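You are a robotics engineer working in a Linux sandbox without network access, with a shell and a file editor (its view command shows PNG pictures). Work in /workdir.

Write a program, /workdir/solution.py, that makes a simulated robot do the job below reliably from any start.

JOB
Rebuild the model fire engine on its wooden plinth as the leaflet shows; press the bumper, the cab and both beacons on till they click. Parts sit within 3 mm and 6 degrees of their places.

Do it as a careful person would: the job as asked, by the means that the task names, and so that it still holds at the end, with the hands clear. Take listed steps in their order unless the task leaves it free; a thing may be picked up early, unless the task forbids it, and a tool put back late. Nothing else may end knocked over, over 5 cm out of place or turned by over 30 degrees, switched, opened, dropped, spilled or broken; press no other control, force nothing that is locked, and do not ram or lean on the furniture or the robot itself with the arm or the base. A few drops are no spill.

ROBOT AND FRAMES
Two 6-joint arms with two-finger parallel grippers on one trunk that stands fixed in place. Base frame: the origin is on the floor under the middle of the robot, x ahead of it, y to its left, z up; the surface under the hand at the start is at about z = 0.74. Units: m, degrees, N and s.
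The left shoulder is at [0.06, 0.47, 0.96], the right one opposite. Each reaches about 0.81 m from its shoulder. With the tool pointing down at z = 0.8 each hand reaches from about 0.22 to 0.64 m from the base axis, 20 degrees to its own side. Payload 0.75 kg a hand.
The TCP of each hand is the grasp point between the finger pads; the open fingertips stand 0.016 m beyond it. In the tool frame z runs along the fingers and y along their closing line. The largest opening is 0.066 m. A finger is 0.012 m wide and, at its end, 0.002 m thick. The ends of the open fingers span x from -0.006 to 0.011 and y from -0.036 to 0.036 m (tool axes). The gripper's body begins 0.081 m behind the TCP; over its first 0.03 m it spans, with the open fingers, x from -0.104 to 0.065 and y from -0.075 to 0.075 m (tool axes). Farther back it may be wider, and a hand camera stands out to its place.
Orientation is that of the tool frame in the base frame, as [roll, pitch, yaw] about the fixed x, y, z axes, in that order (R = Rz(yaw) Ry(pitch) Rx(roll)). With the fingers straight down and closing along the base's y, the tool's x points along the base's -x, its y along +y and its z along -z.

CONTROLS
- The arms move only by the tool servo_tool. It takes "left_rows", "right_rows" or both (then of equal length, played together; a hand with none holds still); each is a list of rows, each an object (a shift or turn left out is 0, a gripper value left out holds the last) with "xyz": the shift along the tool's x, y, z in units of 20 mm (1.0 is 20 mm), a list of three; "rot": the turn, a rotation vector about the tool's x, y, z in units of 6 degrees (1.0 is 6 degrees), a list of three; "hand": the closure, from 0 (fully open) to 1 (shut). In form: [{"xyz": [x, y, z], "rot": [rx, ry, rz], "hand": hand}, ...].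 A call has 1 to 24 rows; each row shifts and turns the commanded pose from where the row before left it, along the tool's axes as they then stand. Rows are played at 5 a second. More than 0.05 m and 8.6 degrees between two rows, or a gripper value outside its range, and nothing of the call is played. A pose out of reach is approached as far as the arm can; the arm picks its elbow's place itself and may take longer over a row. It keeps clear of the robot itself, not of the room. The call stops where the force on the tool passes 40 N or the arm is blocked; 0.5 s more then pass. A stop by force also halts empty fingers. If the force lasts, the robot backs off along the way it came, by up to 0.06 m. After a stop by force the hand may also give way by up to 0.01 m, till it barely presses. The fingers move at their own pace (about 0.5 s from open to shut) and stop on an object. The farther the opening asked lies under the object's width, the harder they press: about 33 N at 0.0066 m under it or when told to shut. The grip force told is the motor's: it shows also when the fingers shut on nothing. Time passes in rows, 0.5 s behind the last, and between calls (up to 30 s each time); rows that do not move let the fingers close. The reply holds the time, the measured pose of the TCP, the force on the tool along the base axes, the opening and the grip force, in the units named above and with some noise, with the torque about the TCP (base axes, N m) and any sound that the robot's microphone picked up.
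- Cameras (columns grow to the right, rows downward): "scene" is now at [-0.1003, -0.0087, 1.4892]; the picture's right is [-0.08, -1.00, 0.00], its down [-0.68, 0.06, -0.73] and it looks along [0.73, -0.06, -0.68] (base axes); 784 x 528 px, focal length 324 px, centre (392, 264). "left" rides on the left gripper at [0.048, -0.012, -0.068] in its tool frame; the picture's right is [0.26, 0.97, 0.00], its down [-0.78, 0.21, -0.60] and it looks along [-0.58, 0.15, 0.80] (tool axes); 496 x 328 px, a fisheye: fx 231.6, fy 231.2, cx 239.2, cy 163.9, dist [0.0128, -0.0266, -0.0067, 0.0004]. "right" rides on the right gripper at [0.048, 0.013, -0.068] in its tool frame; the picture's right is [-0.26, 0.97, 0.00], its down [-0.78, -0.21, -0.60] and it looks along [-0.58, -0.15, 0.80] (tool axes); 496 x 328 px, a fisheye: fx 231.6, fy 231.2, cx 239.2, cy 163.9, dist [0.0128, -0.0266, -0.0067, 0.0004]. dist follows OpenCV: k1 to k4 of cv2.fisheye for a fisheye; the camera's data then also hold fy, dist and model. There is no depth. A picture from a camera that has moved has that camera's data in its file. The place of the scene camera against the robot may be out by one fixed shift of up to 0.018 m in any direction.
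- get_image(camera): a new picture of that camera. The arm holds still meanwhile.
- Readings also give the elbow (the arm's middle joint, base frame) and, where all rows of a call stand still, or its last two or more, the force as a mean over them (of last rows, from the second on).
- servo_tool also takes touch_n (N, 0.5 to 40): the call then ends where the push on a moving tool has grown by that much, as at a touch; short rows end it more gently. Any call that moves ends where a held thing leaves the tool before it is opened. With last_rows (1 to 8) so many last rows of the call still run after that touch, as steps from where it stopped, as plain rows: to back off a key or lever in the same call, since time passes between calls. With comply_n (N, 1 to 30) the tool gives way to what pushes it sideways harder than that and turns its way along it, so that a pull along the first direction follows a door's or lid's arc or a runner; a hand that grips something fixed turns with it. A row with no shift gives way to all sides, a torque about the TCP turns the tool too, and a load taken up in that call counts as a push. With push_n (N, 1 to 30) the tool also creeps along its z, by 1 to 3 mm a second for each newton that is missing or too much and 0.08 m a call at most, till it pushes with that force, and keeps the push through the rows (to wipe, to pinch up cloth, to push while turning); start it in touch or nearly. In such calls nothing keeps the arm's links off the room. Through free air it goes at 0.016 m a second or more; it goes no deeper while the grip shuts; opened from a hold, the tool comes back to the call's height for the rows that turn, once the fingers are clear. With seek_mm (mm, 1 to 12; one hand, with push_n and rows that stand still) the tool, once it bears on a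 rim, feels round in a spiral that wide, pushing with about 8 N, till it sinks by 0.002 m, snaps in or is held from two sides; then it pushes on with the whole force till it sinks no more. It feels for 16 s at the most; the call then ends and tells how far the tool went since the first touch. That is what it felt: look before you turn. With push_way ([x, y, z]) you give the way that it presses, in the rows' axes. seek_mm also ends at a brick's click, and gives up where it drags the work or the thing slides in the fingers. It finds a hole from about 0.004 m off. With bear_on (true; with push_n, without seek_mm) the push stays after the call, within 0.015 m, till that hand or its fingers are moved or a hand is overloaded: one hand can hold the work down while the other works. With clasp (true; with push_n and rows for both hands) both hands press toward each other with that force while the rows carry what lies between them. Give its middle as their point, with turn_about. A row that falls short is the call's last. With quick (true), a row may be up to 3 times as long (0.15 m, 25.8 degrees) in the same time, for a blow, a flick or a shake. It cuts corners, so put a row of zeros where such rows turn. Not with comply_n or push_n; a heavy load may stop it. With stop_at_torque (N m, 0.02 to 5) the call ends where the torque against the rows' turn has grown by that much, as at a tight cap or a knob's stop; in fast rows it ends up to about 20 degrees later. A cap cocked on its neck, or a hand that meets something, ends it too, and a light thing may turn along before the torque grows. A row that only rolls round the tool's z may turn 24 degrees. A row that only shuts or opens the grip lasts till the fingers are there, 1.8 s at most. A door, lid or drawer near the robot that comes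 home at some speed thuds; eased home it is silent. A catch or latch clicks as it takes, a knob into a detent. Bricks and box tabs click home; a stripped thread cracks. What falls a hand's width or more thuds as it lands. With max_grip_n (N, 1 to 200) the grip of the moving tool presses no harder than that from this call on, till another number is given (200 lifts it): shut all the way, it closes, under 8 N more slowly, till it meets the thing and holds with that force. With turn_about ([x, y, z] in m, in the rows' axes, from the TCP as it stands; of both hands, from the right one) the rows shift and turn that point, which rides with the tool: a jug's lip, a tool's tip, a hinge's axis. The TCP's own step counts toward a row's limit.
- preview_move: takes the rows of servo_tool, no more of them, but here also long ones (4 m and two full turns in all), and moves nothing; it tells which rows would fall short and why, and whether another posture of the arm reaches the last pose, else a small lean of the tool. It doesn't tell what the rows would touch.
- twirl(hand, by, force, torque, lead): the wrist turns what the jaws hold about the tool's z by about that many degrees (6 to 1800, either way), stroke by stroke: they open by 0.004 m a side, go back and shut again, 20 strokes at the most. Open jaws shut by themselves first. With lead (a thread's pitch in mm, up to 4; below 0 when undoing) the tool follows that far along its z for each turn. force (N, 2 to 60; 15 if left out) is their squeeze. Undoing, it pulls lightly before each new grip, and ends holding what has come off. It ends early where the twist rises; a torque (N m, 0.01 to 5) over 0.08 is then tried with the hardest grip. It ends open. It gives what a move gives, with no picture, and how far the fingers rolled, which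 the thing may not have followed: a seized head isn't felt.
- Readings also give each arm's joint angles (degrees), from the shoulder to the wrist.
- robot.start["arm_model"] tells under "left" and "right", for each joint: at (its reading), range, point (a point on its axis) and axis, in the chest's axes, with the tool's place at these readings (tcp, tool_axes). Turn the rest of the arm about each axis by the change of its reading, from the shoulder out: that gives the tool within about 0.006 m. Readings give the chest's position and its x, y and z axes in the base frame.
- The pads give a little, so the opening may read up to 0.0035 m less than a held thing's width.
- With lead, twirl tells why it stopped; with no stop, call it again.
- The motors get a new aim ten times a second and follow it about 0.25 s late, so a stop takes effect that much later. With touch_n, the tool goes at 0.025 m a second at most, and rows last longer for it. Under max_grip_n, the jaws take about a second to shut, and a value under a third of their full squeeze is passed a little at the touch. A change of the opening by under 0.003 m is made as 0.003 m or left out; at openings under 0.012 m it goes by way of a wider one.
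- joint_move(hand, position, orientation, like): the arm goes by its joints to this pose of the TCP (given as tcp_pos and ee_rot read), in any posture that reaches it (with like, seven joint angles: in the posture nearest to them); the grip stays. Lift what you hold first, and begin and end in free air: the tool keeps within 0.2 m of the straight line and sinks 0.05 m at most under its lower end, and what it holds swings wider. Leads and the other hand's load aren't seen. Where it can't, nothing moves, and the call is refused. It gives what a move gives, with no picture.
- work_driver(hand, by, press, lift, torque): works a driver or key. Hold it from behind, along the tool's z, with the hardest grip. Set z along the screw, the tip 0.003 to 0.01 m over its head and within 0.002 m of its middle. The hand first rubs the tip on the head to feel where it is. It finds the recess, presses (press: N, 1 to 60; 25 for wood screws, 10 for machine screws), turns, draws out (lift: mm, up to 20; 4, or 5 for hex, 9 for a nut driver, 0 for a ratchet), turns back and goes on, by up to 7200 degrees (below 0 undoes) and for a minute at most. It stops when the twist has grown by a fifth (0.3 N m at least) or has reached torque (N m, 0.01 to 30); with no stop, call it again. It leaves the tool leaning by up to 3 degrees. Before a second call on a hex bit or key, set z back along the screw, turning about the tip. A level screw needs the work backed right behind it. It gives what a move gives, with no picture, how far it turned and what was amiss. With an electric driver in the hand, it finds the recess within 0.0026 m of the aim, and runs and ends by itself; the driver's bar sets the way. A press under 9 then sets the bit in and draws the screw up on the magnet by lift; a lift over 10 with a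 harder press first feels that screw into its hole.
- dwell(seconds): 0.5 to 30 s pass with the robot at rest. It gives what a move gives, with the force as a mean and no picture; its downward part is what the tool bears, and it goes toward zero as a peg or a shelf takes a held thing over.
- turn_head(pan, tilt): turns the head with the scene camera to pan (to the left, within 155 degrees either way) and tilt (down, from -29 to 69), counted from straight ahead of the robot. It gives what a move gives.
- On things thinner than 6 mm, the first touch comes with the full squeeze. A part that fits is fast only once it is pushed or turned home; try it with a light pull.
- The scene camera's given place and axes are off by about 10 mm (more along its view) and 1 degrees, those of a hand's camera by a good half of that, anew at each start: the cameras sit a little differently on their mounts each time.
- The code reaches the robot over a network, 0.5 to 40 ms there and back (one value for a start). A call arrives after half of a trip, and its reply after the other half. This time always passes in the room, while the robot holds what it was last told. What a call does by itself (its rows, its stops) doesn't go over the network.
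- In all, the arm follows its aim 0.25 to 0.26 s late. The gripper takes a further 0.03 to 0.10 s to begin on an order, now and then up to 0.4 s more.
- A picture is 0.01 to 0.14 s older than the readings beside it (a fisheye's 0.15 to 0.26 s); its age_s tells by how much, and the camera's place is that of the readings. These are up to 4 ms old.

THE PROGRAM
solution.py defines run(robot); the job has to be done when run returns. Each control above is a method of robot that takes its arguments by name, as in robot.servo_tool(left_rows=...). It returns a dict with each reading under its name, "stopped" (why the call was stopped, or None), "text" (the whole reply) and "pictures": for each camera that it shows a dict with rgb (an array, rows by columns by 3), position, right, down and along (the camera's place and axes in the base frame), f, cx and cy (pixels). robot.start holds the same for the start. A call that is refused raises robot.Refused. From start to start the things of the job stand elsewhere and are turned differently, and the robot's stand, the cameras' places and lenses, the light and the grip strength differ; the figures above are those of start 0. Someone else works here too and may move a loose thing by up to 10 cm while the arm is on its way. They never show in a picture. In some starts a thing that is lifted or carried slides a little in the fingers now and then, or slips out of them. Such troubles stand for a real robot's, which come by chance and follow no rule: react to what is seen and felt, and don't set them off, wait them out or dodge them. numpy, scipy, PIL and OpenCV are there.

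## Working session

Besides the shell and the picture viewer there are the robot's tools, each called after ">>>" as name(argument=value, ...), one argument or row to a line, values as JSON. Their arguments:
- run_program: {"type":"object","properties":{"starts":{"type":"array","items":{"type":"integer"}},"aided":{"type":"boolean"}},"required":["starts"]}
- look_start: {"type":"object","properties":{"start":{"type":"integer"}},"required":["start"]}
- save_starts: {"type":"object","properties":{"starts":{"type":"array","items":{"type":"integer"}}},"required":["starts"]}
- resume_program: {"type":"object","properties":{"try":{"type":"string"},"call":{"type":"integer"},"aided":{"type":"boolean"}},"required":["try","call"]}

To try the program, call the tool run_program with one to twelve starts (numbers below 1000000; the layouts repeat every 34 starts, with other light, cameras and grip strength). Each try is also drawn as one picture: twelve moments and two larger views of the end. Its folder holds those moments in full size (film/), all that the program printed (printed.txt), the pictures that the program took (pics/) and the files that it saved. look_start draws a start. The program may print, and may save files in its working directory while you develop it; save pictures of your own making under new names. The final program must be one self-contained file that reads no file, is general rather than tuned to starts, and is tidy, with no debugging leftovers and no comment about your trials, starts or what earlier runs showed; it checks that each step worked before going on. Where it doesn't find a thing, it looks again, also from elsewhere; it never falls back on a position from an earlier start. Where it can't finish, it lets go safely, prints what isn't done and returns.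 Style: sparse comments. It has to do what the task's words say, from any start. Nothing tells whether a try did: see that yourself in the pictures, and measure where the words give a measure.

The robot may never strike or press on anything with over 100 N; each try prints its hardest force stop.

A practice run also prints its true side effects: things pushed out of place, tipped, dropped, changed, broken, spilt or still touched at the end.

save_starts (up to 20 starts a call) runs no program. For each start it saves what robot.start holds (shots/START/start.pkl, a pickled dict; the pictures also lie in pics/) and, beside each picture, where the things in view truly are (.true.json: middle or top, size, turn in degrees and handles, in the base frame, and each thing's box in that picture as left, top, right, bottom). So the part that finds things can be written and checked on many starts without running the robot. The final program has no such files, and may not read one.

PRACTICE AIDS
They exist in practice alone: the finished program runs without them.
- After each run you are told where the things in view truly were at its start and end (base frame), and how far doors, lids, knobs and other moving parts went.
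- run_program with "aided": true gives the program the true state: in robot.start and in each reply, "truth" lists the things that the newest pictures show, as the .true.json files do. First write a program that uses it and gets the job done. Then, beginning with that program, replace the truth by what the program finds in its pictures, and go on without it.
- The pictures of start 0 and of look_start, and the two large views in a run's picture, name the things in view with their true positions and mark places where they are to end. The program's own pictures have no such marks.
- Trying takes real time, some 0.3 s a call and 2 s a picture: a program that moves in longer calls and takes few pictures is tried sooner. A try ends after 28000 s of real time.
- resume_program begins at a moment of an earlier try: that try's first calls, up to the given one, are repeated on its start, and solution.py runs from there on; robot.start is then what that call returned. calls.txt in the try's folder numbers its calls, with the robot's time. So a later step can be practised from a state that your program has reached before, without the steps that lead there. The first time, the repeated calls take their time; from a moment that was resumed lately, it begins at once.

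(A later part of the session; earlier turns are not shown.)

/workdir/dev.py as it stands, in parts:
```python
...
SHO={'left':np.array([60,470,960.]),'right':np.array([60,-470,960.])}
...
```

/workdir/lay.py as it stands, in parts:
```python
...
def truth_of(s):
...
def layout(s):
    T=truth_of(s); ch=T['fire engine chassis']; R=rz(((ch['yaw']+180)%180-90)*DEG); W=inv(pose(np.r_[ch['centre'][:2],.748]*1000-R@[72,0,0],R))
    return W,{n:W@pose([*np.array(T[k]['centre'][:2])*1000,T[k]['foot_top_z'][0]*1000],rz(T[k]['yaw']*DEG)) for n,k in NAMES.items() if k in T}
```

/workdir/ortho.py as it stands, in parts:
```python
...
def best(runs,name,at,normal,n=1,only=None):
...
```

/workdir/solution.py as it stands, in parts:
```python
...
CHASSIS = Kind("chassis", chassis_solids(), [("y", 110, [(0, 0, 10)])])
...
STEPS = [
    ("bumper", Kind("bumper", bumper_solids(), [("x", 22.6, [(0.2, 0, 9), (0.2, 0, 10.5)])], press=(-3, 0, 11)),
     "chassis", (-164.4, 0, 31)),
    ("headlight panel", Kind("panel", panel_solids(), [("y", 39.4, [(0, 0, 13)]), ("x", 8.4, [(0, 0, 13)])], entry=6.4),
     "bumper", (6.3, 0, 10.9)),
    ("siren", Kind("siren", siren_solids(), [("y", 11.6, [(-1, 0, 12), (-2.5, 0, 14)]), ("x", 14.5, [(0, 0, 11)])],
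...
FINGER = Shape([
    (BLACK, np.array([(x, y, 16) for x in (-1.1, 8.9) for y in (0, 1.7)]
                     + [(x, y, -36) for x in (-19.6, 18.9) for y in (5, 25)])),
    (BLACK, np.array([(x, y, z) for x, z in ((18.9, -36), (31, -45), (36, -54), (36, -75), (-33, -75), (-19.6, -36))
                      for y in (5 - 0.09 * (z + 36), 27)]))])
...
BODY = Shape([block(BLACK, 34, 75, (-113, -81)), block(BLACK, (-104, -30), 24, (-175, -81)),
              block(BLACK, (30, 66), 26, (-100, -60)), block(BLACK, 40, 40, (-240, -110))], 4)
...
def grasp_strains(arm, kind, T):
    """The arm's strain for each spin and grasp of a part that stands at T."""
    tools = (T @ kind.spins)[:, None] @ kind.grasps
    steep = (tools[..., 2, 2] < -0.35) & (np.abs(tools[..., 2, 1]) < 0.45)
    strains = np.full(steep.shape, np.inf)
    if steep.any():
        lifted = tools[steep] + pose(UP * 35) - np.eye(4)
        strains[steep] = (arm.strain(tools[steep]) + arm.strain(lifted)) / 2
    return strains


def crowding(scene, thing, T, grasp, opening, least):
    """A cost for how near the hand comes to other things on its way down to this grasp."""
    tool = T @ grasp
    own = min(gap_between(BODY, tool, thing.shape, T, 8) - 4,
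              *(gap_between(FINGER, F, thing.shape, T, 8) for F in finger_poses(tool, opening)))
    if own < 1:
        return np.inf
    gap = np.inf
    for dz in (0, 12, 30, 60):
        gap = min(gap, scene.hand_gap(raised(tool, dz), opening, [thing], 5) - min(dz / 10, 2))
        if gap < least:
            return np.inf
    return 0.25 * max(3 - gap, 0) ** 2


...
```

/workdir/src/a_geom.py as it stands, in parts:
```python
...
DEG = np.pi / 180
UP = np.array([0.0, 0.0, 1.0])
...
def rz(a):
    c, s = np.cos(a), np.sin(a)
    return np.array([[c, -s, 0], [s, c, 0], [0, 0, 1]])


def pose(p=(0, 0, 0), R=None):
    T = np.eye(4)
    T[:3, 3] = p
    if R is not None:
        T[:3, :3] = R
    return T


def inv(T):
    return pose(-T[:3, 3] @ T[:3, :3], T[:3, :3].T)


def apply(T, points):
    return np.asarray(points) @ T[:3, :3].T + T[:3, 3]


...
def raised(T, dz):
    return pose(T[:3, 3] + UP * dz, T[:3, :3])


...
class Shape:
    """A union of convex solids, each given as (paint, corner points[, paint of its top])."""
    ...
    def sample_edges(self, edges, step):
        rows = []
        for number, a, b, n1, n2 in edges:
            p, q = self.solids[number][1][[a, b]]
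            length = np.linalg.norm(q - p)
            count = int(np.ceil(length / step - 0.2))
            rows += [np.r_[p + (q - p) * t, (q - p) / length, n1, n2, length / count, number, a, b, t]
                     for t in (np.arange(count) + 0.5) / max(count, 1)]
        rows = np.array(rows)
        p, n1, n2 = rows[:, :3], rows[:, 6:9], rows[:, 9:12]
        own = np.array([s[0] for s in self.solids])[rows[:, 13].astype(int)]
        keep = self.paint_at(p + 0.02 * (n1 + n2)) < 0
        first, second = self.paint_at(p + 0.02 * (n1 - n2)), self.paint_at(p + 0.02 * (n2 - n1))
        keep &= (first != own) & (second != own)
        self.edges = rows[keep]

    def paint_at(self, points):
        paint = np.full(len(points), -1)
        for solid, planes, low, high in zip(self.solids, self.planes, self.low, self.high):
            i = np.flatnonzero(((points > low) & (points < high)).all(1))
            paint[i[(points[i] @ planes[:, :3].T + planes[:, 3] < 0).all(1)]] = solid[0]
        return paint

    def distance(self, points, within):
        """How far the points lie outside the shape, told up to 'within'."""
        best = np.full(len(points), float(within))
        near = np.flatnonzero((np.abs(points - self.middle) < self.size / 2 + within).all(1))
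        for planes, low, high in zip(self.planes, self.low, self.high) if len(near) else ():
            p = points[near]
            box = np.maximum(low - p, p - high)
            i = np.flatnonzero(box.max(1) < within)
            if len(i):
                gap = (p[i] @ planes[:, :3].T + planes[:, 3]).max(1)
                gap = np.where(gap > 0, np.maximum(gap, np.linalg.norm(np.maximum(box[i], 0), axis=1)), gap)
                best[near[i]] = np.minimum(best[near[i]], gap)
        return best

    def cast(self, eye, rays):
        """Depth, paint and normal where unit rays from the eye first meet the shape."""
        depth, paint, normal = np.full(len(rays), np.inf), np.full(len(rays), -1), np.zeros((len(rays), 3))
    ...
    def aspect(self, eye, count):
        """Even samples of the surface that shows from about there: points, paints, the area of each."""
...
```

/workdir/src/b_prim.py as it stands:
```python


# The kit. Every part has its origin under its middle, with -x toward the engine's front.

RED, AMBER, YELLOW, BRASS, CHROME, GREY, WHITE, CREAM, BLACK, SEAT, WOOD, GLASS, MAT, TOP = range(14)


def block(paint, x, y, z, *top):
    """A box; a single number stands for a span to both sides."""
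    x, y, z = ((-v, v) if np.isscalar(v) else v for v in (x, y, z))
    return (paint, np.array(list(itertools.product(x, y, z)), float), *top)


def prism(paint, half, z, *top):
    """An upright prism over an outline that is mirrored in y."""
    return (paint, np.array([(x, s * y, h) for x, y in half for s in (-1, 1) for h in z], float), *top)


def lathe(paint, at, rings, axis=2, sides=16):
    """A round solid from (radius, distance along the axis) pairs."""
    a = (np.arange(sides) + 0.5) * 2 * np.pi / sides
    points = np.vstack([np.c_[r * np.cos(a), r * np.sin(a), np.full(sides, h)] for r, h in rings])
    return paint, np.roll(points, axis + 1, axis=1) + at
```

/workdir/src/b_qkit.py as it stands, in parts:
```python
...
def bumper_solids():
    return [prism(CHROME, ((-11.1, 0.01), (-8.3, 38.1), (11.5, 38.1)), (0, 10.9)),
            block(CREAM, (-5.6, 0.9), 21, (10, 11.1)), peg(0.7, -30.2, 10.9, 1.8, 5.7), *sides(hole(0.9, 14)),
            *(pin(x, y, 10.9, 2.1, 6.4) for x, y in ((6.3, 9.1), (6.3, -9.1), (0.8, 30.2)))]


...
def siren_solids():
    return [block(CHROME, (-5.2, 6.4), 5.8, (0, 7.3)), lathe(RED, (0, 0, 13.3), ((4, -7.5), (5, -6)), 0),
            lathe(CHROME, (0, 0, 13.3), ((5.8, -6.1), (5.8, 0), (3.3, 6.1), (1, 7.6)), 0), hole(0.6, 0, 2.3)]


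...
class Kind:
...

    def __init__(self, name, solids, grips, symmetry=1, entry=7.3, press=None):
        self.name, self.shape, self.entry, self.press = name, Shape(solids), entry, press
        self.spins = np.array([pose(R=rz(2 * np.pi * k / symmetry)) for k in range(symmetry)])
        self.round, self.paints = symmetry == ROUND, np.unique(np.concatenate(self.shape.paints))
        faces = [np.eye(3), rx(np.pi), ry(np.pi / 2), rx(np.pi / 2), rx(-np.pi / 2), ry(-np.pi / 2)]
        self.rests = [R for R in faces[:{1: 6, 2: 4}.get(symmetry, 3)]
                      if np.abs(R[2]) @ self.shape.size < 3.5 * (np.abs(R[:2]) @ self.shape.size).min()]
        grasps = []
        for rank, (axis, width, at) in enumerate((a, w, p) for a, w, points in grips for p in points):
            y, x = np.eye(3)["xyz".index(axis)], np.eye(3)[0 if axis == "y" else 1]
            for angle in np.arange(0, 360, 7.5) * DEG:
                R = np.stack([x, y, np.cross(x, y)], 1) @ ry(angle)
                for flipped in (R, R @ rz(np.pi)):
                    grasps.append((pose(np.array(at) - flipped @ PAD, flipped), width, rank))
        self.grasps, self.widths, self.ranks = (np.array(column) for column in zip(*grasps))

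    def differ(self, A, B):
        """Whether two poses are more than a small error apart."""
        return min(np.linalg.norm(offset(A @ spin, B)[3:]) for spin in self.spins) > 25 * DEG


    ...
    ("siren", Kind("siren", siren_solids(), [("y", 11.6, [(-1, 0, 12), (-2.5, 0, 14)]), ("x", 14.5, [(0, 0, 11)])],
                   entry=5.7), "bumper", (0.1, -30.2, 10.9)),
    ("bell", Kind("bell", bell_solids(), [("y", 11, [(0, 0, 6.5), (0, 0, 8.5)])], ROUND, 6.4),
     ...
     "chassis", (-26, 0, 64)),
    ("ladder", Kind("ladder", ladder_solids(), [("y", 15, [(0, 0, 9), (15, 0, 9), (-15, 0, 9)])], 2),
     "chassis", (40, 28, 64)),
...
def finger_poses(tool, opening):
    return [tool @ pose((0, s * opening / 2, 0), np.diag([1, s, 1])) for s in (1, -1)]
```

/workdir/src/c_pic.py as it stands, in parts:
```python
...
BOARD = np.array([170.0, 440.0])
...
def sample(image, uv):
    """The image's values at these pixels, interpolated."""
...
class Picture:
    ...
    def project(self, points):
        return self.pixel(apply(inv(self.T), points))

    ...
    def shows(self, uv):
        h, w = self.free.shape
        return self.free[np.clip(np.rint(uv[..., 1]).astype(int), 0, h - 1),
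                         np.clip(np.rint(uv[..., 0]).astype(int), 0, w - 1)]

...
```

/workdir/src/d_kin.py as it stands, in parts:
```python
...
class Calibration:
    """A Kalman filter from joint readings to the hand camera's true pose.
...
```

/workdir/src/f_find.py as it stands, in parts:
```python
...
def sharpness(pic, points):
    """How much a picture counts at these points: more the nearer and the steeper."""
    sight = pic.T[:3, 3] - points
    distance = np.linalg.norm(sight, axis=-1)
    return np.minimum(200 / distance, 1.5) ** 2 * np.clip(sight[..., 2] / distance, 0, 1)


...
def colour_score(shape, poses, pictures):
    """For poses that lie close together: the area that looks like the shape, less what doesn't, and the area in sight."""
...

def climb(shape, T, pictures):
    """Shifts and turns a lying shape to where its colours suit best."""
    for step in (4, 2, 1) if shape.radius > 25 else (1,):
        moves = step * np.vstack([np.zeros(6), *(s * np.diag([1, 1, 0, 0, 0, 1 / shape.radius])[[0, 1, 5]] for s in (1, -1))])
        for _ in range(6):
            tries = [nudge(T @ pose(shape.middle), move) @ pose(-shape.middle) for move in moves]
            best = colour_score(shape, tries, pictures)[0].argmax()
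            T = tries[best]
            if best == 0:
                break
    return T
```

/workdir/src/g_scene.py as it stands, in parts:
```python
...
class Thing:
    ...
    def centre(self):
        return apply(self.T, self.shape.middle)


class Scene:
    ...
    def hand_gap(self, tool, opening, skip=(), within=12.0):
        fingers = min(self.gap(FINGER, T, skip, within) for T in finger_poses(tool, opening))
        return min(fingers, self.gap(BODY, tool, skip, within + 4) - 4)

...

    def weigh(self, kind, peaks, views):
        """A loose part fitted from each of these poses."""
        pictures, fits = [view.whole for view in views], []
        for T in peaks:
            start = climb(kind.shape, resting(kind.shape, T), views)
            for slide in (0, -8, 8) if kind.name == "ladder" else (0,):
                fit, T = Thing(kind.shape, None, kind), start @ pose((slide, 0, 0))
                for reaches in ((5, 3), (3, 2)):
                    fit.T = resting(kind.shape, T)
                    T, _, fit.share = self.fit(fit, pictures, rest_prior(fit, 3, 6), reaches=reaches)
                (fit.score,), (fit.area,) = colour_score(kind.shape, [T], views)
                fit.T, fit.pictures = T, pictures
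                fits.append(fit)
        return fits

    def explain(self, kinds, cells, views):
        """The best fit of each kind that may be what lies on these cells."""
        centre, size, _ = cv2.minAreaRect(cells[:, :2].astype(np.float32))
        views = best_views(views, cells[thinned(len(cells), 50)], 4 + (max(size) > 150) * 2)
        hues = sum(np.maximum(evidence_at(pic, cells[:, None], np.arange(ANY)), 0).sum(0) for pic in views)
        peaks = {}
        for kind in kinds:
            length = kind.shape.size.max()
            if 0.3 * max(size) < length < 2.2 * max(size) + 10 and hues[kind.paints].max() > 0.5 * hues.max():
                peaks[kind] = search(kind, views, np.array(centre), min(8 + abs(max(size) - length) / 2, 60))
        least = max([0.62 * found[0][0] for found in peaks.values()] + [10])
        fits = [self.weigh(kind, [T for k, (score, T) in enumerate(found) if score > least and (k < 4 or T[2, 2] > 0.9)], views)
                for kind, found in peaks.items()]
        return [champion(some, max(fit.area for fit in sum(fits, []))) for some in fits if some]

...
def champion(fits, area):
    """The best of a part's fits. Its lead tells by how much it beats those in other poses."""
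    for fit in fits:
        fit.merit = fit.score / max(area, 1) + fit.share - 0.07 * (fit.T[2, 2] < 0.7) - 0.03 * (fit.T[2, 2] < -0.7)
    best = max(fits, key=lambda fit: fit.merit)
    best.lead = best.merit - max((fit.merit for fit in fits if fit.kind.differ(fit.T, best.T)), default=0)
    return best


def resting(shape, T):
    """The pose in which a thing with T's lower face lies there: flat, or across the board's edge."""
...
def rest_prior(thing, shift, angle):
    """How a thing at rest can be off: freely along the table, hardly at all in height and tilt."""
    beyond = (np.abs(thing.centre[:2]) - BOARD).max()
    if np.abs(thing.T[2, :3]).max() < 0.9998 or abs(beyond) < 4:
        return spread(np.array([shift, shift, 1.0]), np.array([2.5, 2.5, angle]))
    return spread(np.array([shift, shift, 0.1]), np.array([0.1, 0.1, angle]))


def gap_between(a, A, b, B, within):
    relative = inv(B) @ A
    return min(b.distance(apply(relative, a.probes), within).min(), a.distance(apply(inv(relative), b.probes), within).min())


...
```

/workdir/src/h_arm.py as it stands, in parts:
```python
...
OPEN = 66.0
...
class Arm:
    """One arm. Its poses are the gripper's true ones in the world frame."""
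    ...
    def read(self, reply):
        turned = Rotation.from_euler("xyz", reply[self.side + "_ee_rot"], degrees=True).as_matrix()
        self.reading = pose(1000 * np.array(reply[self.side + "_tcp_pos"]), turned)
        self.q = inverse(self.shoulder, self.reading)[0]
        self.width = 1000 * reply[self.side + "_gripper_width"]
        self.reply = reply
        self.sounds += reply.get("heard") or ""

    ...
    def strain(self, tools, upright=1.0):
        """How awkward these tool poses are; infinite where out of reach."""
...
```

View /workdir/v/b.png

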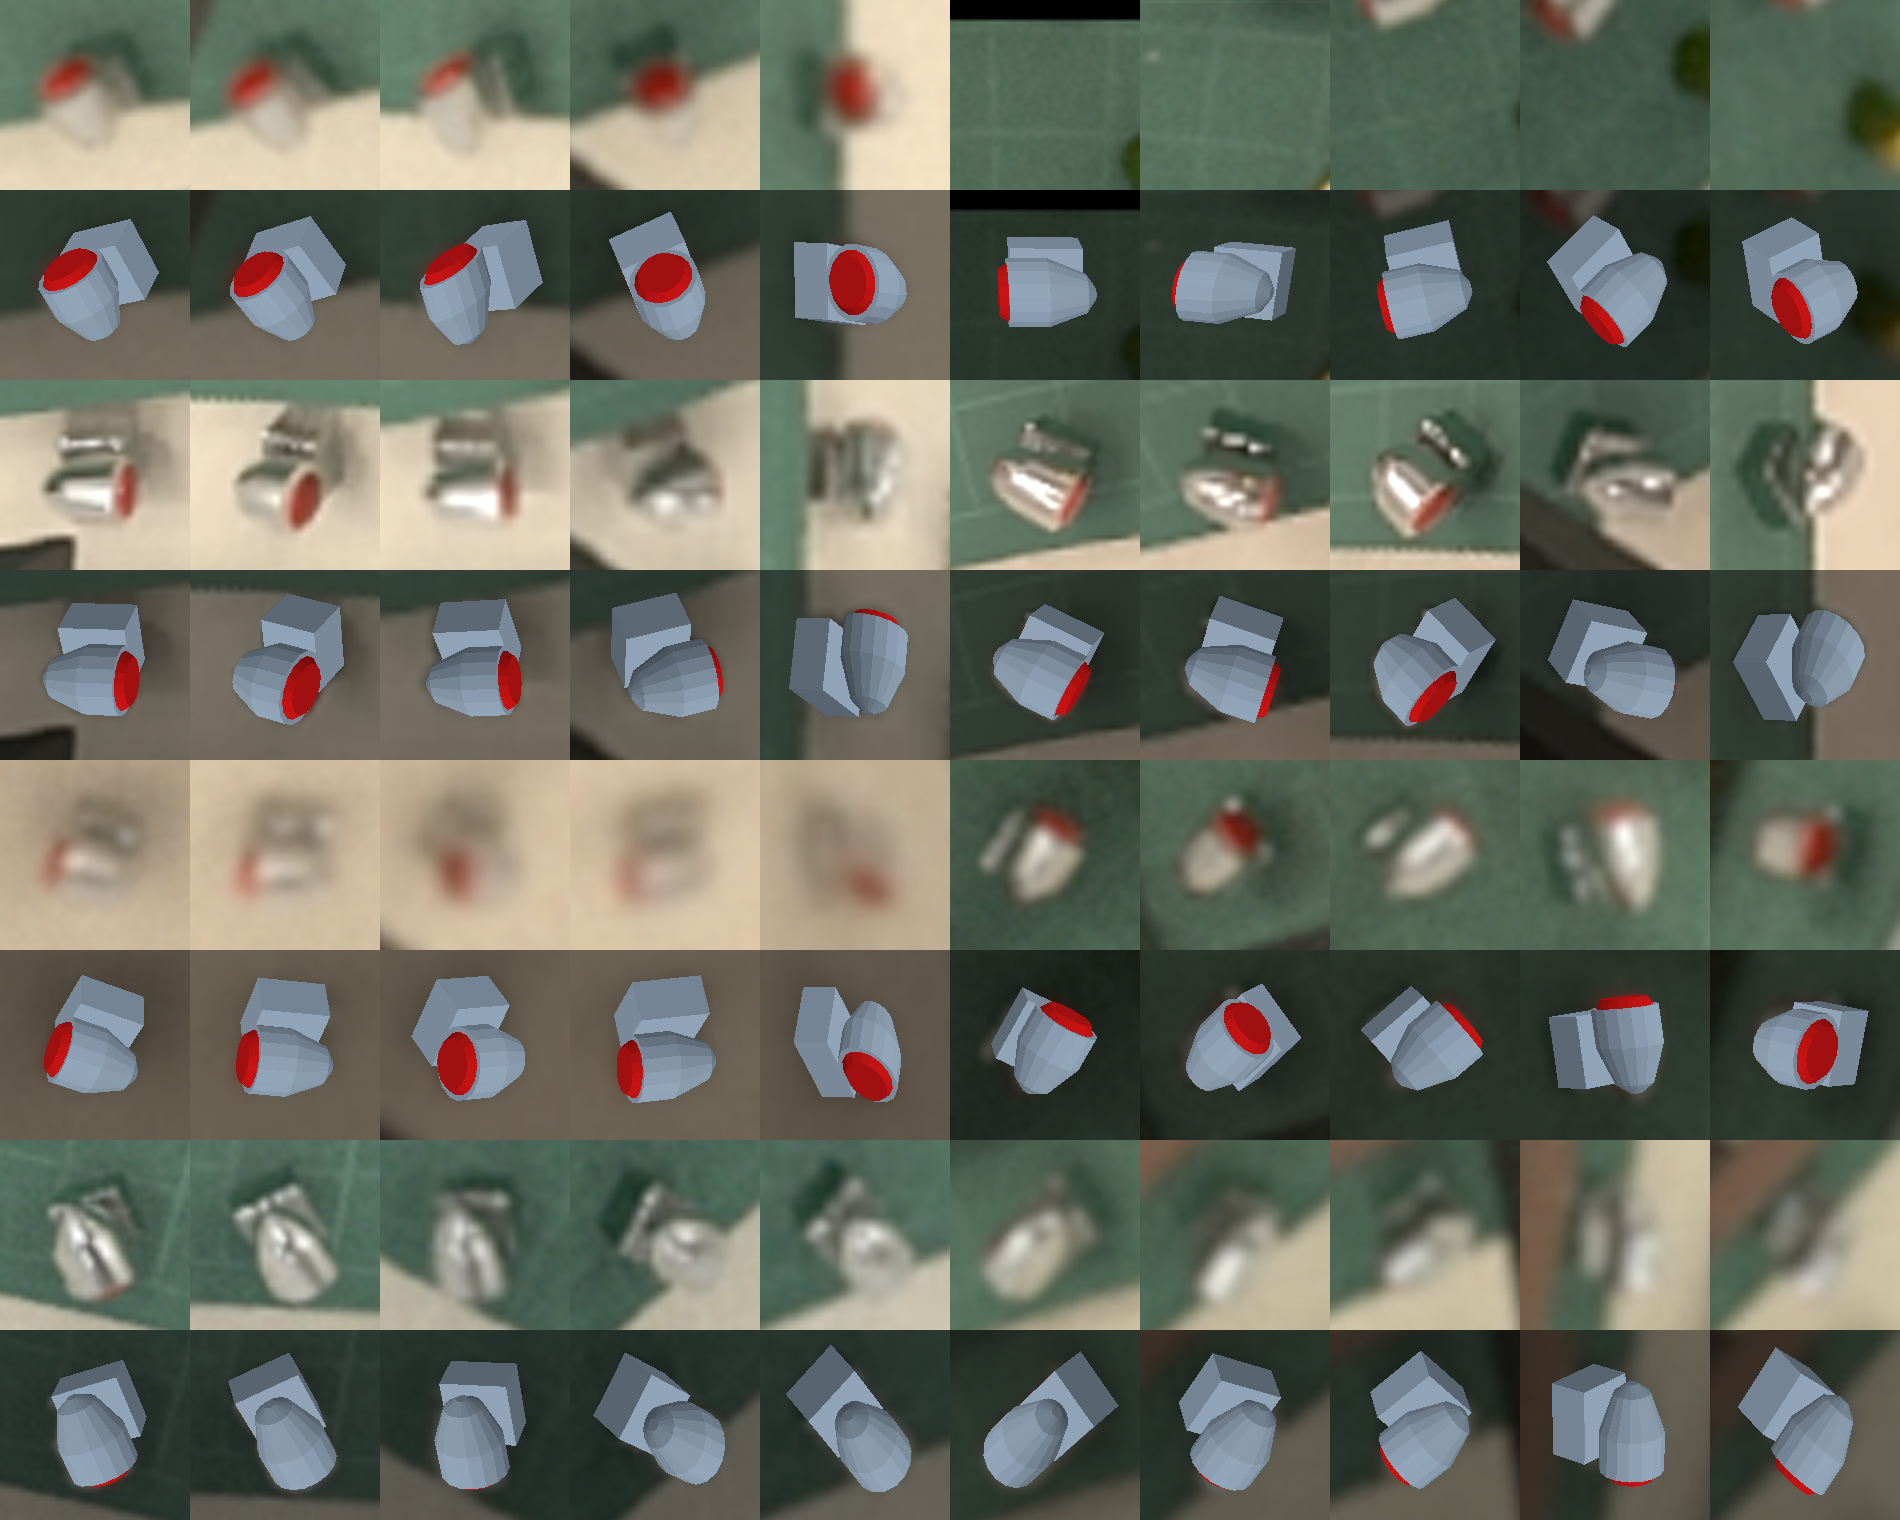

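View /workdir/v/a.png

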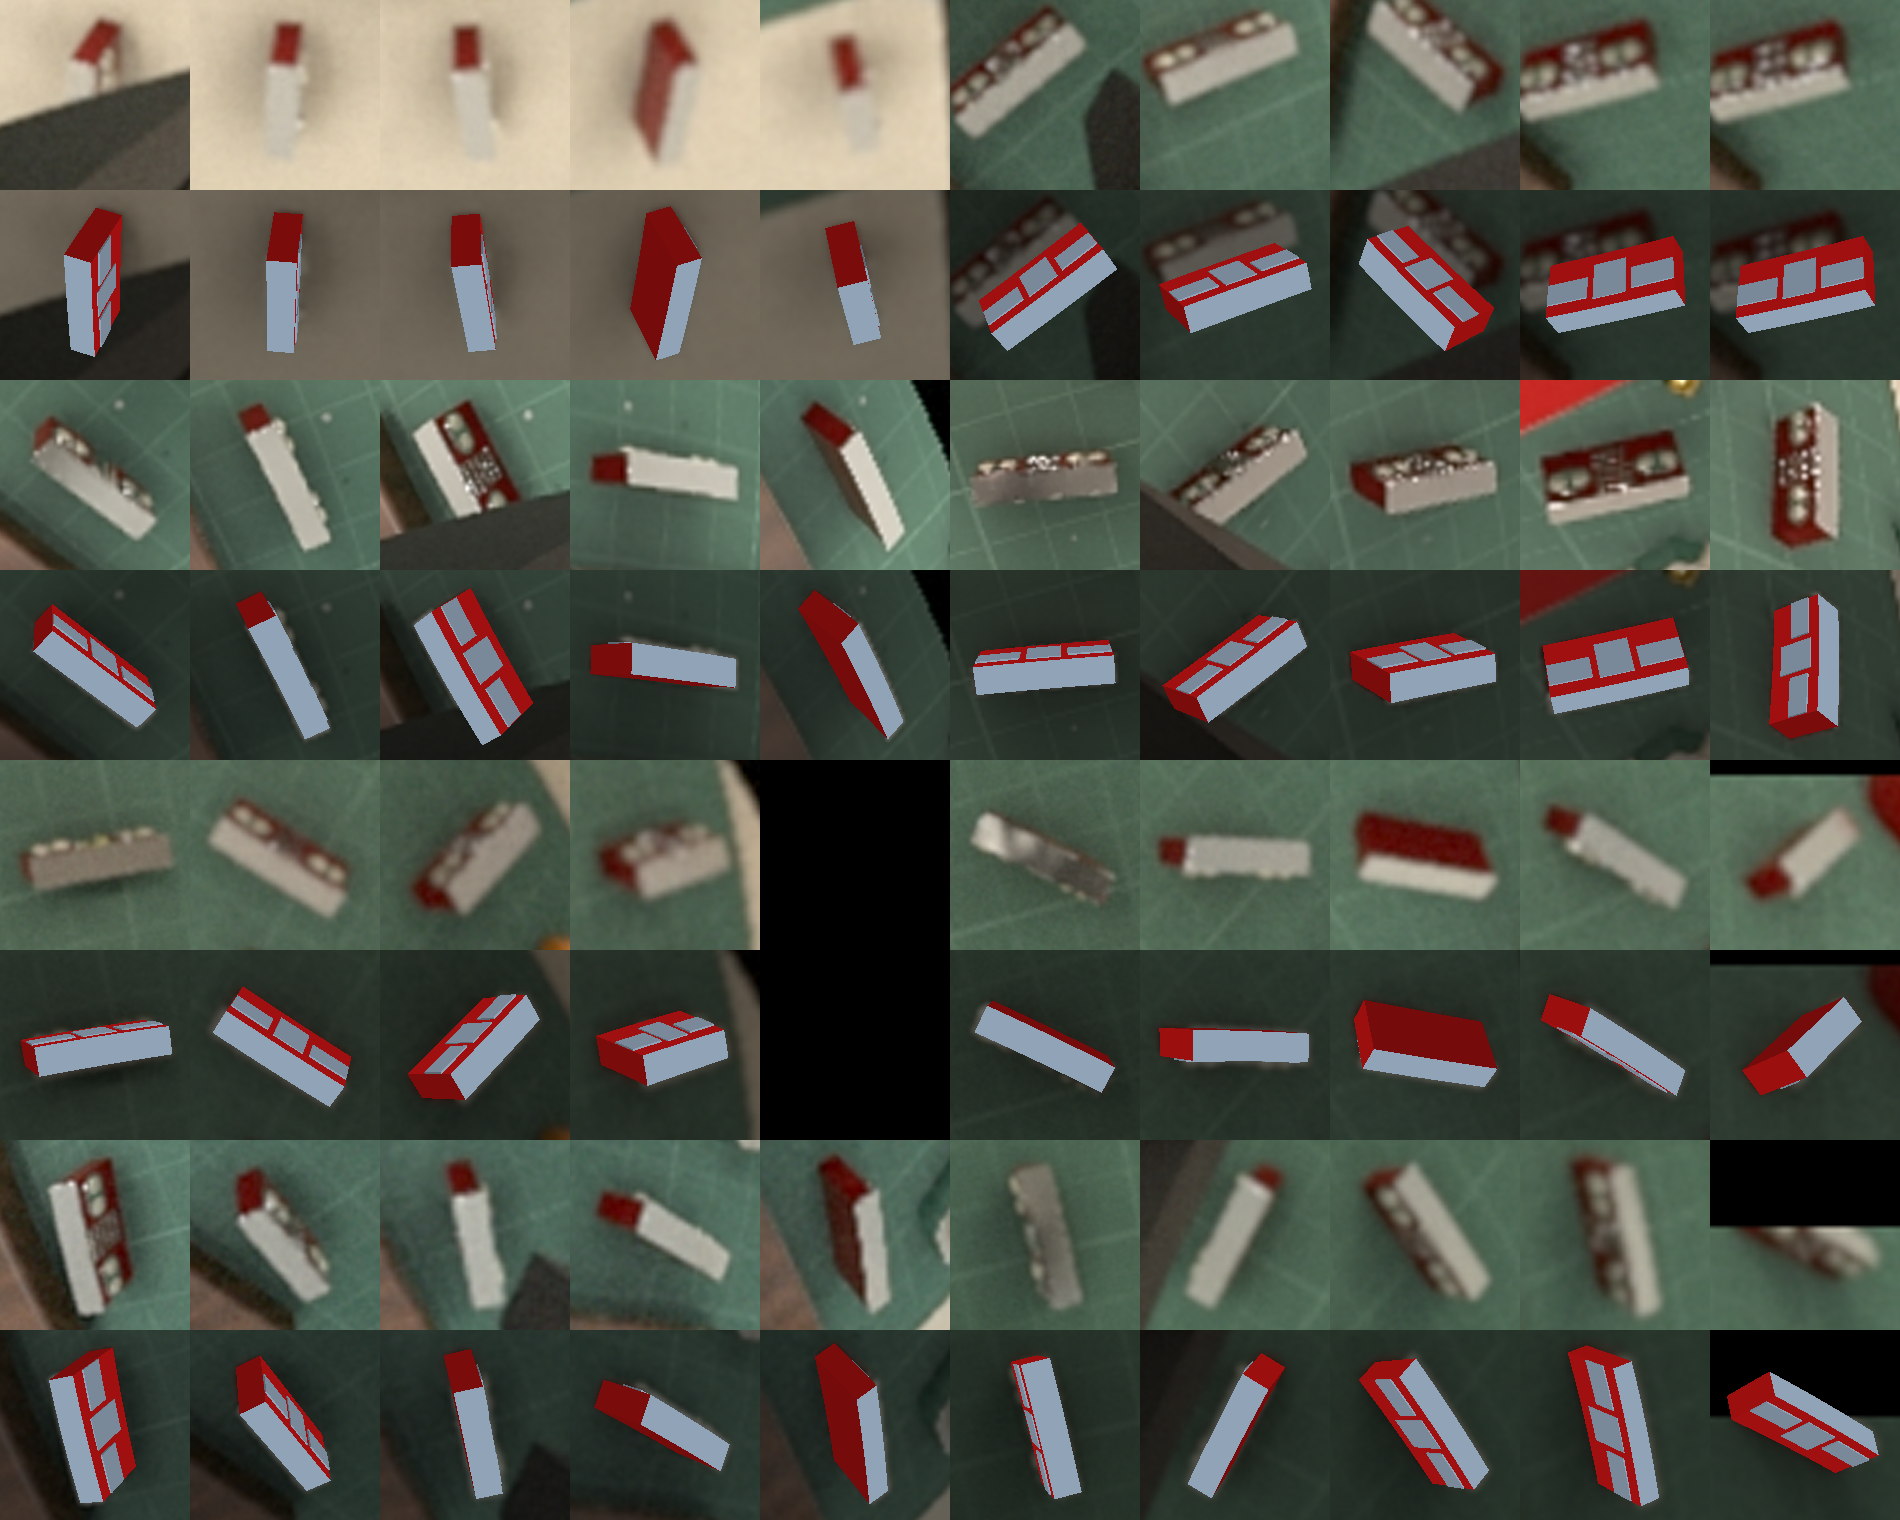

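```bash
cd /workdir; python3 - <<'E'
s=open('src/a_geom.py').read()
s=s.replace("keep = self.paint_at(p + 0.02 * (n1 + n2)) < 0","keep = self.paint_at(p + 0.02 * (n1 + n2)) == -1")
open('src/a_geom.py','w').write(s)
s=open('src/b_qkit.py').read()
s=s.replace("MAT, TOP = range(14)\n","MAT, TOP = range(14)\nMIRROR = -2  # upright chrome, which looks like the ground before it\n")
s=s.replace("prism(CHROME, ((-11.1, 0.01), (-8.3, 38.1), (11.5, 38.1)), (0, 10.9))","prism(MIRROR, ((-11.1, 0.01), (-8.3, 38.1), (11.5, 38.1)), (0, 10.9), CHROME)")
s=s.replace("block(CHROME, (-5.2, 6.4), 5.8, (0, 7.3))","block(MIRROR, (-5.2, 6.4), 5.8, (0, 7.3), CHROME)")
s=s.replace("np.unique(np.concatenate(self.shape.paints))","np.setdiff1d(np.concatenate(self.shape.paints), MIRROR)")
s=s.replace("symmetry=1, entry=7.3, press=None):","symmetry=1, entry=7.3, press=None, mistakes=()):")
s=s.replace("self.name, self.shape, self.entry, self.press = name, Shape(solids), entry, press","self.name, self.shape, self.entry, self.press, self.mistakes = name, Shape(solids), entry, press, mistakes")
s=s.replace("entry=5.7), \"bumper\"","entry=5.7, mistakes=[pose(R=rz(k * np.pi / 4)) for k in range(1, 8)]), \"bumper\"")
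s=s.replace("(-15, 0, 9)])], 2),","(-15, 0, 9)])], 2,\n                    mistakes=[pose((8.1, 0, 0)), pose((-8.1, 0, 0))]),")
open('src/b_qkit.py','w').write(s)
s=open('src/f_find.py').read()
s=s.replace('''def climb(''','''def red_match(shape, T, pictures):
    """How well the shape's red falls where the pictures are red."""
    rows = []
    for pic in pictures:
        points, paints, _ = shape.aspect(apply(inv(T), pic.T[:3, 3]), 400)
        uv = pic.project(apply(T, points))
        r, g, _ = sample(pic.smooth, uv).T
        weight = pic.shows(uv) * sharpness(pic, apply(T, shape.middle))
        rows.append(np.c_[paints == RED, np.maximum(r - 1.2 * g, 0) / (r + g + 20), weight + 1e-9])
    rows = np.vstack(rows)
    cov = np.cov(rows[:, :2].T, aweights=rows[:, 2]) + np.diag([0.005, 0.0003])
    return cov[0, 1] / np.sqrt(cov[0, 0] * cov[1, 1])


def climb(''')
open('src/f_find.py','w').write(s)
s=open('src/g_scene.py').read()
a=s.index("    def weigh(self"); b=s.index("    def explain(")
s=s[:a]+'''    def weigh(self, kind, peaks, views):
        """A loose part fitted from each of these poses, and from those that it is easily taken for."""
        pictures, fits = [view.whole for view in views], []
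        starts = [climb(kind.shape, resting(kind.shape, T), views) for T in peaks]
        starts += [T @ mistake for T in [T for T in starts if T[2, 2] > 0.9][:1] for mistake in kind.mistakes]
        for T in starts:
            fit = Thing(kind.shape, None, kind)
            for reaches in ((5, 3), (3, 2)):
                fit.T = resting(kind.shape, T)
                T, _, fit.share = self.fit(fit, pictures, rest_prior(fit, 3, 8), reaches=reaches)
            (fit.score,), (fit.area,) = colour_score(kind.shape, [T], views)
            fit.T, fit.pictures, fit.red = T, pictures, red_match(kind.shape, T, views)
            fits.append(fit)
        return fits

'''+s[b:]
a=s.index("    best = max(fits, key=lambda fit: fit.merit)"); b=s.index("    return best\n\n\ndef resting")
s=s[:a]+'''    best = max(fits, key=lambda fit: fit.merit + 0.6 * fit.red)
    best.lead = min((best.merit - fit.merit + 0.6 * (best.red - fit.red) for fit in fits if fit.kind.differ(fit.T, best.T)), default=1)
'''+s[b:]
open('src/g_scene.py','w').write(s)
E
(python3 d4.py 0 1 3 4 5 9 > v/o1.txt 2>&1 &) ; python3 d4.py 0 14 21 22 28 33; sleep 8; cat v/o1.txt | grep -v chassis
```

```text
Traceback (most recent call last):
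  File "/workdir/d4.py", line 1, in <module>
    from d2 import *
  File "/workdir/d2.py", line 1, in <module>
    from lay import *
  File "/workdir/lay.py", line 1, in <module>
    from dev import *
  File "/workdir/dev.py", line 5, in <module>
    for f in sorted(glob.glob('/workdir/src/[a-w]_*.py')): exec(compile(open(f).read(),f,'exec'))
                                                           ~~~~^^^^^^^^^^^^^^^^^^^^^^^^^^^^^^^^^^
  File "/workdir/src/b_qkit.py", line 149, in <module>
  File "/workdir/src/b_qkit.py", line 131, in __init__
    self.round, self.paints = symmetry == ROUND, np.setdiff1d(np.concatenate(self.shape.paints), MIRROR)
                                                                                                 ^^^^^^
NameError: name 'MIRROR' is not definedTraceback (most recent call last):
  File "/workdir/d4.py", line 1, in <module>
    from d2 import *
  File "/workdir/d2.py", line 1, in <module>
    from lay import *
  File "/workdir/lay.py", line 1, in <module>
    from dev import *
  File "/workdir/dev.py", line 5, in <module>
    for f in sorted(glob.glob('/workdir/src/[a-w]_*.py')): exec(compile(open(f).read(),f,'exec'))
                                                           ~~~~^^^^^^^^^^^^^^^^^^^^^^^^^^^^^^^^^^
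  File "/workdir/src/b_qkit.py", line 149, in <module>
    CHASSIS = Kind("chassis", chassis_solids(), [("y", 110, [(0, 0, 10)])])
  File "/workdir/src/b_qkit.py", line 131, in __init__
    self.round, self.paints = symmetry == ROUND, np.setdiff1d(np.concatenate(self.shape.paints), MIRROR)
                                                                                                 ^^^^^^
NameError: name 'MIRROR' is not defined
```

```bash
cd /workdir; grep -n "range(14)" src/*.py; sed -i 's/^\(RED, AMBER, .* = range(14)\)$/\1\nMIRROR = -2  # upright chrome, which looks like the ground before it/' src/b_prim.py; cat > both.sh <<'E'
#!/bin/bash
# both.sh script "args a" "args b"
python3 $1 $2 > v/o1.txt 2>&1 & python3 $1 $3 > v/o2.txt 2>&1; wait; cat v/o1.txt v/o2.txt
E
chmod +x both.sh; ./both.sh d4.py "0 1 3 4 5 9" "0 14 21 22 28 33" | grep -v chassis
```

```text
src/b_prim.py:5:RED, AMBER, YELLOW, BRASS, CHROME, GREY, WHITE, CREAM, BLACK, SEAT, WOOD, GLASS, MAT, TOP = range(14)
1 17 time 1.7 13.9 missing set()
  siren        d 1.9 yaw   0.9 tilt   0/  0 score    114 col 0.48 share 0.62 lead 0.82  [158. 240.  10.]
  panel        d 2.1 yaw   0.8 tilt   0/  0 score    322 col 0.54 share 0.63 lead 0.12  [218. 313.   2.]
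3 17 time 1.8 13.8 missing set()
  panel        d 0.7 yaw  65.0 tilt  80/ 90 score   1738 col 0.80 share 0.43 lead 0.08 WRONG [187. 335.  -1.]
  siren        d 1.2 yaw 164.6 tilt   0/  0 score     26 col 0.62 share 0.55 lead 0.00 WRONG [150.  -1.  10.]
4 17 time 1.6 13.7 missing set()
  siren        d 2.4 yaw  13.3 tilt   0/ 90 score    331 col 0.66 share 0.48 lead 0.06 WRONG [184. 283.   2.]
5 17 time 1.7 14.3 missing set()
  panel        d 1.5 yaw   0.3 tilt   0/  0 score   1031 col 0.57 share 0.64 lead 1.00  [ 72. 260.  10.]
  bumper       d 1.3 yaw   0.8 tilt   0/  0 score    423 col 0.54 share 0.62 lead 0.15  [276. 301.   1.]
9 17 time 1.7 15.2 missing set()
  panel        d 0.9 yaw   0.1 tilt   0/  0 score    887 col 0.63 share 0.66 lead 0.07  [ 50. 226.  10.]
14 17 time 1.6 16.7 missing set()
21 17 time 1.6 14.3 missing set()
  panel        d 1.7 yaw   0.1 tilt   0/  0 score    920 col 0.62 share 0.58 lead 0.05  [ 91. 389.  10.]
  siren        d 1.3 yaw   7.5 tilt   0/  0 score    109 col 0.52 share 0.58 lead 0.38  [273. 311.   2.]
22 16 time 1.2 15.3 missing {'siren'}
  basket       d 3.0 yaw   1.2 tilt   0/  0 score   3486 col 0.72 share 0.64 lead 0.48  [ -60. -359.   13.]
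  panel        d 2.5 yaw   1.8 tilt   0/  0 score    965 col 0.66 share 0.60 lead 0.09  [ 82. 337.  10.]
28 17 time 1.4 14.4 missing set()
  panel        d 0.5 yaw   0.4 tilt   0/  0 score    568 col 0.55 share 0.68 lead 0.12  [ 91. 221.  10.]
33 17 time 1.7 14.1 missing set()
  siren        d 1.0 yaw   7.5 tilt   0/  0 score    167 col 0.71 share 0.48 lead 0.15  [153. 168.  10.]
  panel        d 0.9 yaw   0.7 tilt   0/  0 score    995 col 0.65 share 0.61 lead 0.00  [ 92. 368.  10.]
```

```bash
cd /workdir
cat > src/i_plan.py <<'E'


# Choosing hands, grasps and places to regrip

DETOUR = 5.0


class Plan:
    """One transfer: the part is taken at 'pick_spin' of its pose and set down at 'goal', its seat or a spot on the mat."""

    def __init__(self, cost, arm, grasp, width, opening, pick_spin, goal, final):
        self.cost, self.arm, self.grasp, self.width, self.opening = cost, arm, grasp, width, opening
        self.pick_spin, self.goal, self.final = pick_spin, goal, final


def grasp_strains(arm, kind, T):
    """The arm's strain for each spin and grasp of a part that stands at T."""
    tools = (T @ kind.spins)[:, None] @ kind.grasps
    steep = (tools[..., 2, 2] < -0.35) & (np.abs(tools[..., 2, 1]) < 0.45)
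    strains = np.full(steep.shape, np.inf)
    if steep.any():
        lifted = tools[steep] + pose(UP * 35) - np.eye(4)
        strains[steep] = (arm.strain(tools[steep]) + arm.strain(lifted)) / 2
    return strains


def crowding(scene, thing, T, grasp, opening, least):
    """A cost for how near the hand comes to other things on its way down to this grasp."""
    tool, gap = T @ grasp, np.inf
    for dz in (0, 12, 30, 60):
        hand = raised(tool, dz)
        gap = min(gap, scene.hand_gap(hand, opening, [thing], 5) - min(dz / 10, 2))
        if gap < least or dz < 20 and min(gap_between(BODY, hand, thing.shape, T, 8) - 4, *(
                gap_between(FINGER, F, thing.shape, T, 8) for F in finger_poses(hand, opening))) < 1:
            return np.inf
    return 0.3 * max(3 - gap, 0) ** 2


def free_spots(scene, thing, count=6):
    """Places on the mat with room around them, well apart."""
    spots = np.array([(x, y, 5) for x in range(-120, 121, 20) for y in range(-380, 381, 20)], float)
    room = (BOARD + 25 - np.abs(spots[:, :2])).min(1)
    for other in scene.things[1:]:
        if other is not thing:
            room = np.minimum(room, other.shape.distance(apply(inv(other.T), spots), 80))
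    chosen = []
    for _ in range(count):
        chosen.append(spots[room.argmax()])
        room = np.where(np.linalg.norm(spots - chosen[-1], axis=1) < 100, -1, room)
    return chosen


def waypoints(scene, thing):
    """Poses in which a part may be set down on the mat to be taken anew."""
    kind, shape, poses = thing.kind, thing.shape, []
    for spot, R in itertools.product(free_spots(scene, thing), kind.rests):
        if R[2, 2] > 0.9 or thing.T[2, 2] < -0.7 < R[2, 2]:
            for yaw in np.arange(0, 360 / (len(kind.spins) if R[2, 2] > 0.9 else 1), 20) * DEG:
                T = pose([*spot[:2], np.abs(R[2]) @ shape.size / 2], rz(yaw) @ R) @ pose(-shape.middle)
                if (np.abs(apply(T, shape.corners)[:, :2]) < BOARD).all():
                    poses.append(T)
    return poses


def plan_transfer(arms, scene, thing, seat, shunned=(), effort=900):
    """The first transfer of the easiest way to bring a part to its seat, or None.

    Every hold starts with its strain as its cost, and is checked for room only when the best way uses it.
    """
    kind, stops = thing.kind, [thing.T, seat] + waypoints(scene, thing)
    costs = np.array([[grasp_strains(arm, kind, T) for arm in arms] for T in stops])
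    costs[1] += 0.5 * costs[1] + 0.5 * kind.ranks
    costs[0] += 0.3 * kind.ranks
    costs[2:] *= 0.6
    for arm, grasp in shunned:
        costs[0, arms.index(arm)] += 4.0 * (np.abs(kind.grasps - grasp)[:, :3, :3].max((1, 2)) < 0.3)
    lying = np.array([40 if T[2, 2] < 0.7 else np.inf for T in stops[2:]])
    best, openings = costs.min(2), {}

    def check(stop, a, spin, g):
        T, width = stops[stop] @ kind.spins[spin], kind.widths[g]
        if stop > 1 and scene.gap(thing.shape, T, [thing, scene.board], 8) < 7:
            costs[stop] = np.inf
        tries = [(0, width + 5, 0.2)] if stop == 1 else [(0, max(width + 16, 32), 1.2), (0.7, width + 8, 1.0), (2, width + 5, 0.4)]
        found = (np.inf, OPEN)
        for penalty, opening, least in tries:
            if penalty < found[0] and costs[stop, a, spin, g] < np.inf:
                opening = min(opening, OPEN)
                found = min(found, (penalty + crowding(scene, thing, T, kind.grasps[g], opening, least), opening))
        costs[stop, a, spin, g] += found[0]
        openings[stop, a, spin, g], best[stop] = found[1], costs[stop].min(1)

    while len(openings) < effort:
        first, second = (best[0] + best[1:]).reshape(len(stops) - 1, -1), (best[1] + best[1:]).reshape(len(stops) - 1, -1)
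        total = first.min(1) + np.r_[0, np.minimum(second[1:].min(1), lying) + DETOUR]
        k = int(total.argmin())
        if total[k] == np.inf:
            break
        (a, g), (b, h) = (divmod(int(leg[k].argmin()), len(kind.grasps)) for leg in (first, second))
        holds = [(0, a, g), (k + 1, a, g)] + [(1, b, h), (k + 1, b, h)] * bool(k and second[k].min() < np.inf)
        holds = [(stop, i, int(costs[stop, i, :, j].argmin()), j) for stop, i, j in holds]
        unchecked = sorted(hold for hold in holds if hold not in openings)
        if not unchecked:
            return Plan(total[k], arms[a], kind.grasps[g], kind.widths[g], openings[holds[0]],
                        kind.spins[holds[0][2]], stops[k + 1] @ kind.spins[holds[1][2]], k == 0)
        check(*unchecked[0])
    return None
E
cat > p1.py <<'E'
from lay import *
import pickle
def fake_arm(side,W,scene):
    a=Arm.__new__(Arm); a.side=side; a.outward=1 if side=='left' else -1; a.shoulder=SHO[side]; a.mount=pose((48,0,-68)); a.cal=Calibration(a.shoulder,a.mount,W); a.scene=scene; a.load=None; a.width=OPEN; return a
WALL=Shape([block(WHITE,(-500,700),(-650,-555),(-8,600))],8); PLATE=Shape([block(BLACK,(-200,182),620,(700,836))],8)
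for s in map(int,sys.argv[1:]):
    W,P=layout(s); sc=Scene(); tr=truth_of(s)
    ex,ey={1:(243,25),3:(232,90),4:(236,35),5:(210,-10),9:(236,54)}.get(s,(235,25))
    sc.things+=[Thing(EASEL,pose((ex,ey,-8))),Thing(WALL,pose()),Thing(PLATE,W)]
    arms=[fake_arm(h,W,sc) for h in ('left','right')]
    parts={'chassis':Thing(CHASSIS.shape,P['chassis'],CHASSIS)}
    for n,k,*_ in STEPS:
        if n in P: parts[n]=Thing(k.shape,resting(k.shape,P[n]),k)
    sc.things+=list(parts.values()); seats={'chassis':P['chassis']}; out=[]; t0=time.time(); tm=0
    for n,k,c,at in STEPS:
        seats[n]=seats[c]@pose(at)
        if n not in parts: parts[n]=Thing(k.shape,seats[n],k); sc.things.append(parts[n]); out.append(n+':?'); continue
        t=parts[n]; txt=''
        for i in range(3):
            t1=time.time(); p=plan_transfer(arms,sc,t,seats[n]); tm=max(tm,time.time()-t1)
            if p is None: txt+='NONE%s'%t.centre[:2].round(); break
            lean=lambda T:np.arccos(-(T@p.grasp)[2,2])/DEG
            txt+='%s%.0f(%.0f>%.0f)'%(p.arm.side[0].upper(),p.cost,lean(t.T@p.pick_spin),lean(p.goal)); t.T=p.goal
            if p.final: break
        t.T=seats[n]
        if i or p is None or p.cost>7: out.append(n+':'+txt)
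    print(s,'x=%.0f t=%.0f/%.0f'%(inv(W)[0,3]+72,time.time()-t0,tm),'; '.join(out),flush=True)
E
./both.sh p1.py "0 1 2 3" "4 5 6 9"
```

```text
0 x=498 t=4/1 right beacon:?; locker:NONE[ 249. -267.]
1 x=590 t=7/4 bumper:L7(30>30); headlight panel:L8(45>45); siren:?; bell:L11(45>45); interior:L15(7>7)L10(30>30); cab:L13(52>52); engine cover:NONE[-16. 308.]; cradle:R9(45>45); ladder:NONE[  68. -359.]; main boom:R7(38>38); basket boom:R7(38>38)
2 x=511 t=4/1 bumper:L8(27>30)L2(8>8); headlight panel:NONE[272. 223.]; right beacon:?; engine cover:L10(0>0)R6(38>38)
3 x=454 t=4/1 headlight panel:L6(12>22)L0(8>8); siren:?; engine cover:L6(0>0)R2(23>23)
4 x=509 t=6/2 bumper:NONE[154.  -9.]; siren:L9(22>22)L3(15>15); right beacon:?; engine cover:L8(0>0)R3(30>30); locker:NONE[ 296. -263.]
5 x=520 t=4/1 bumper:NONE[276. 268.]; headlight panel:L5(0>0)R0(0>0); siren:L7(0>0)R2(8>8); bell:?; interior:NONE[  2. 251.]; cab:NONE[-24. 341.]; engine cover:NONE[-114.  270.]; locker:R12(38>38); turret:R7(15>15)L1(15>15); basket:R6(0>0)L1(15>15)
6 x=511 t=4/1 headlight panel:NONE[272. 336.]; right beacon:?; engine cover:L10(0>0)R6(38>38)
9 x=561 t=6/2 bell:L9(38>38); left beacon:?; right beacon:?; engine cover:NONE[-139.  227.]; cradle:R9(45>45); ladder:NONE[ 182. -271.]
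```

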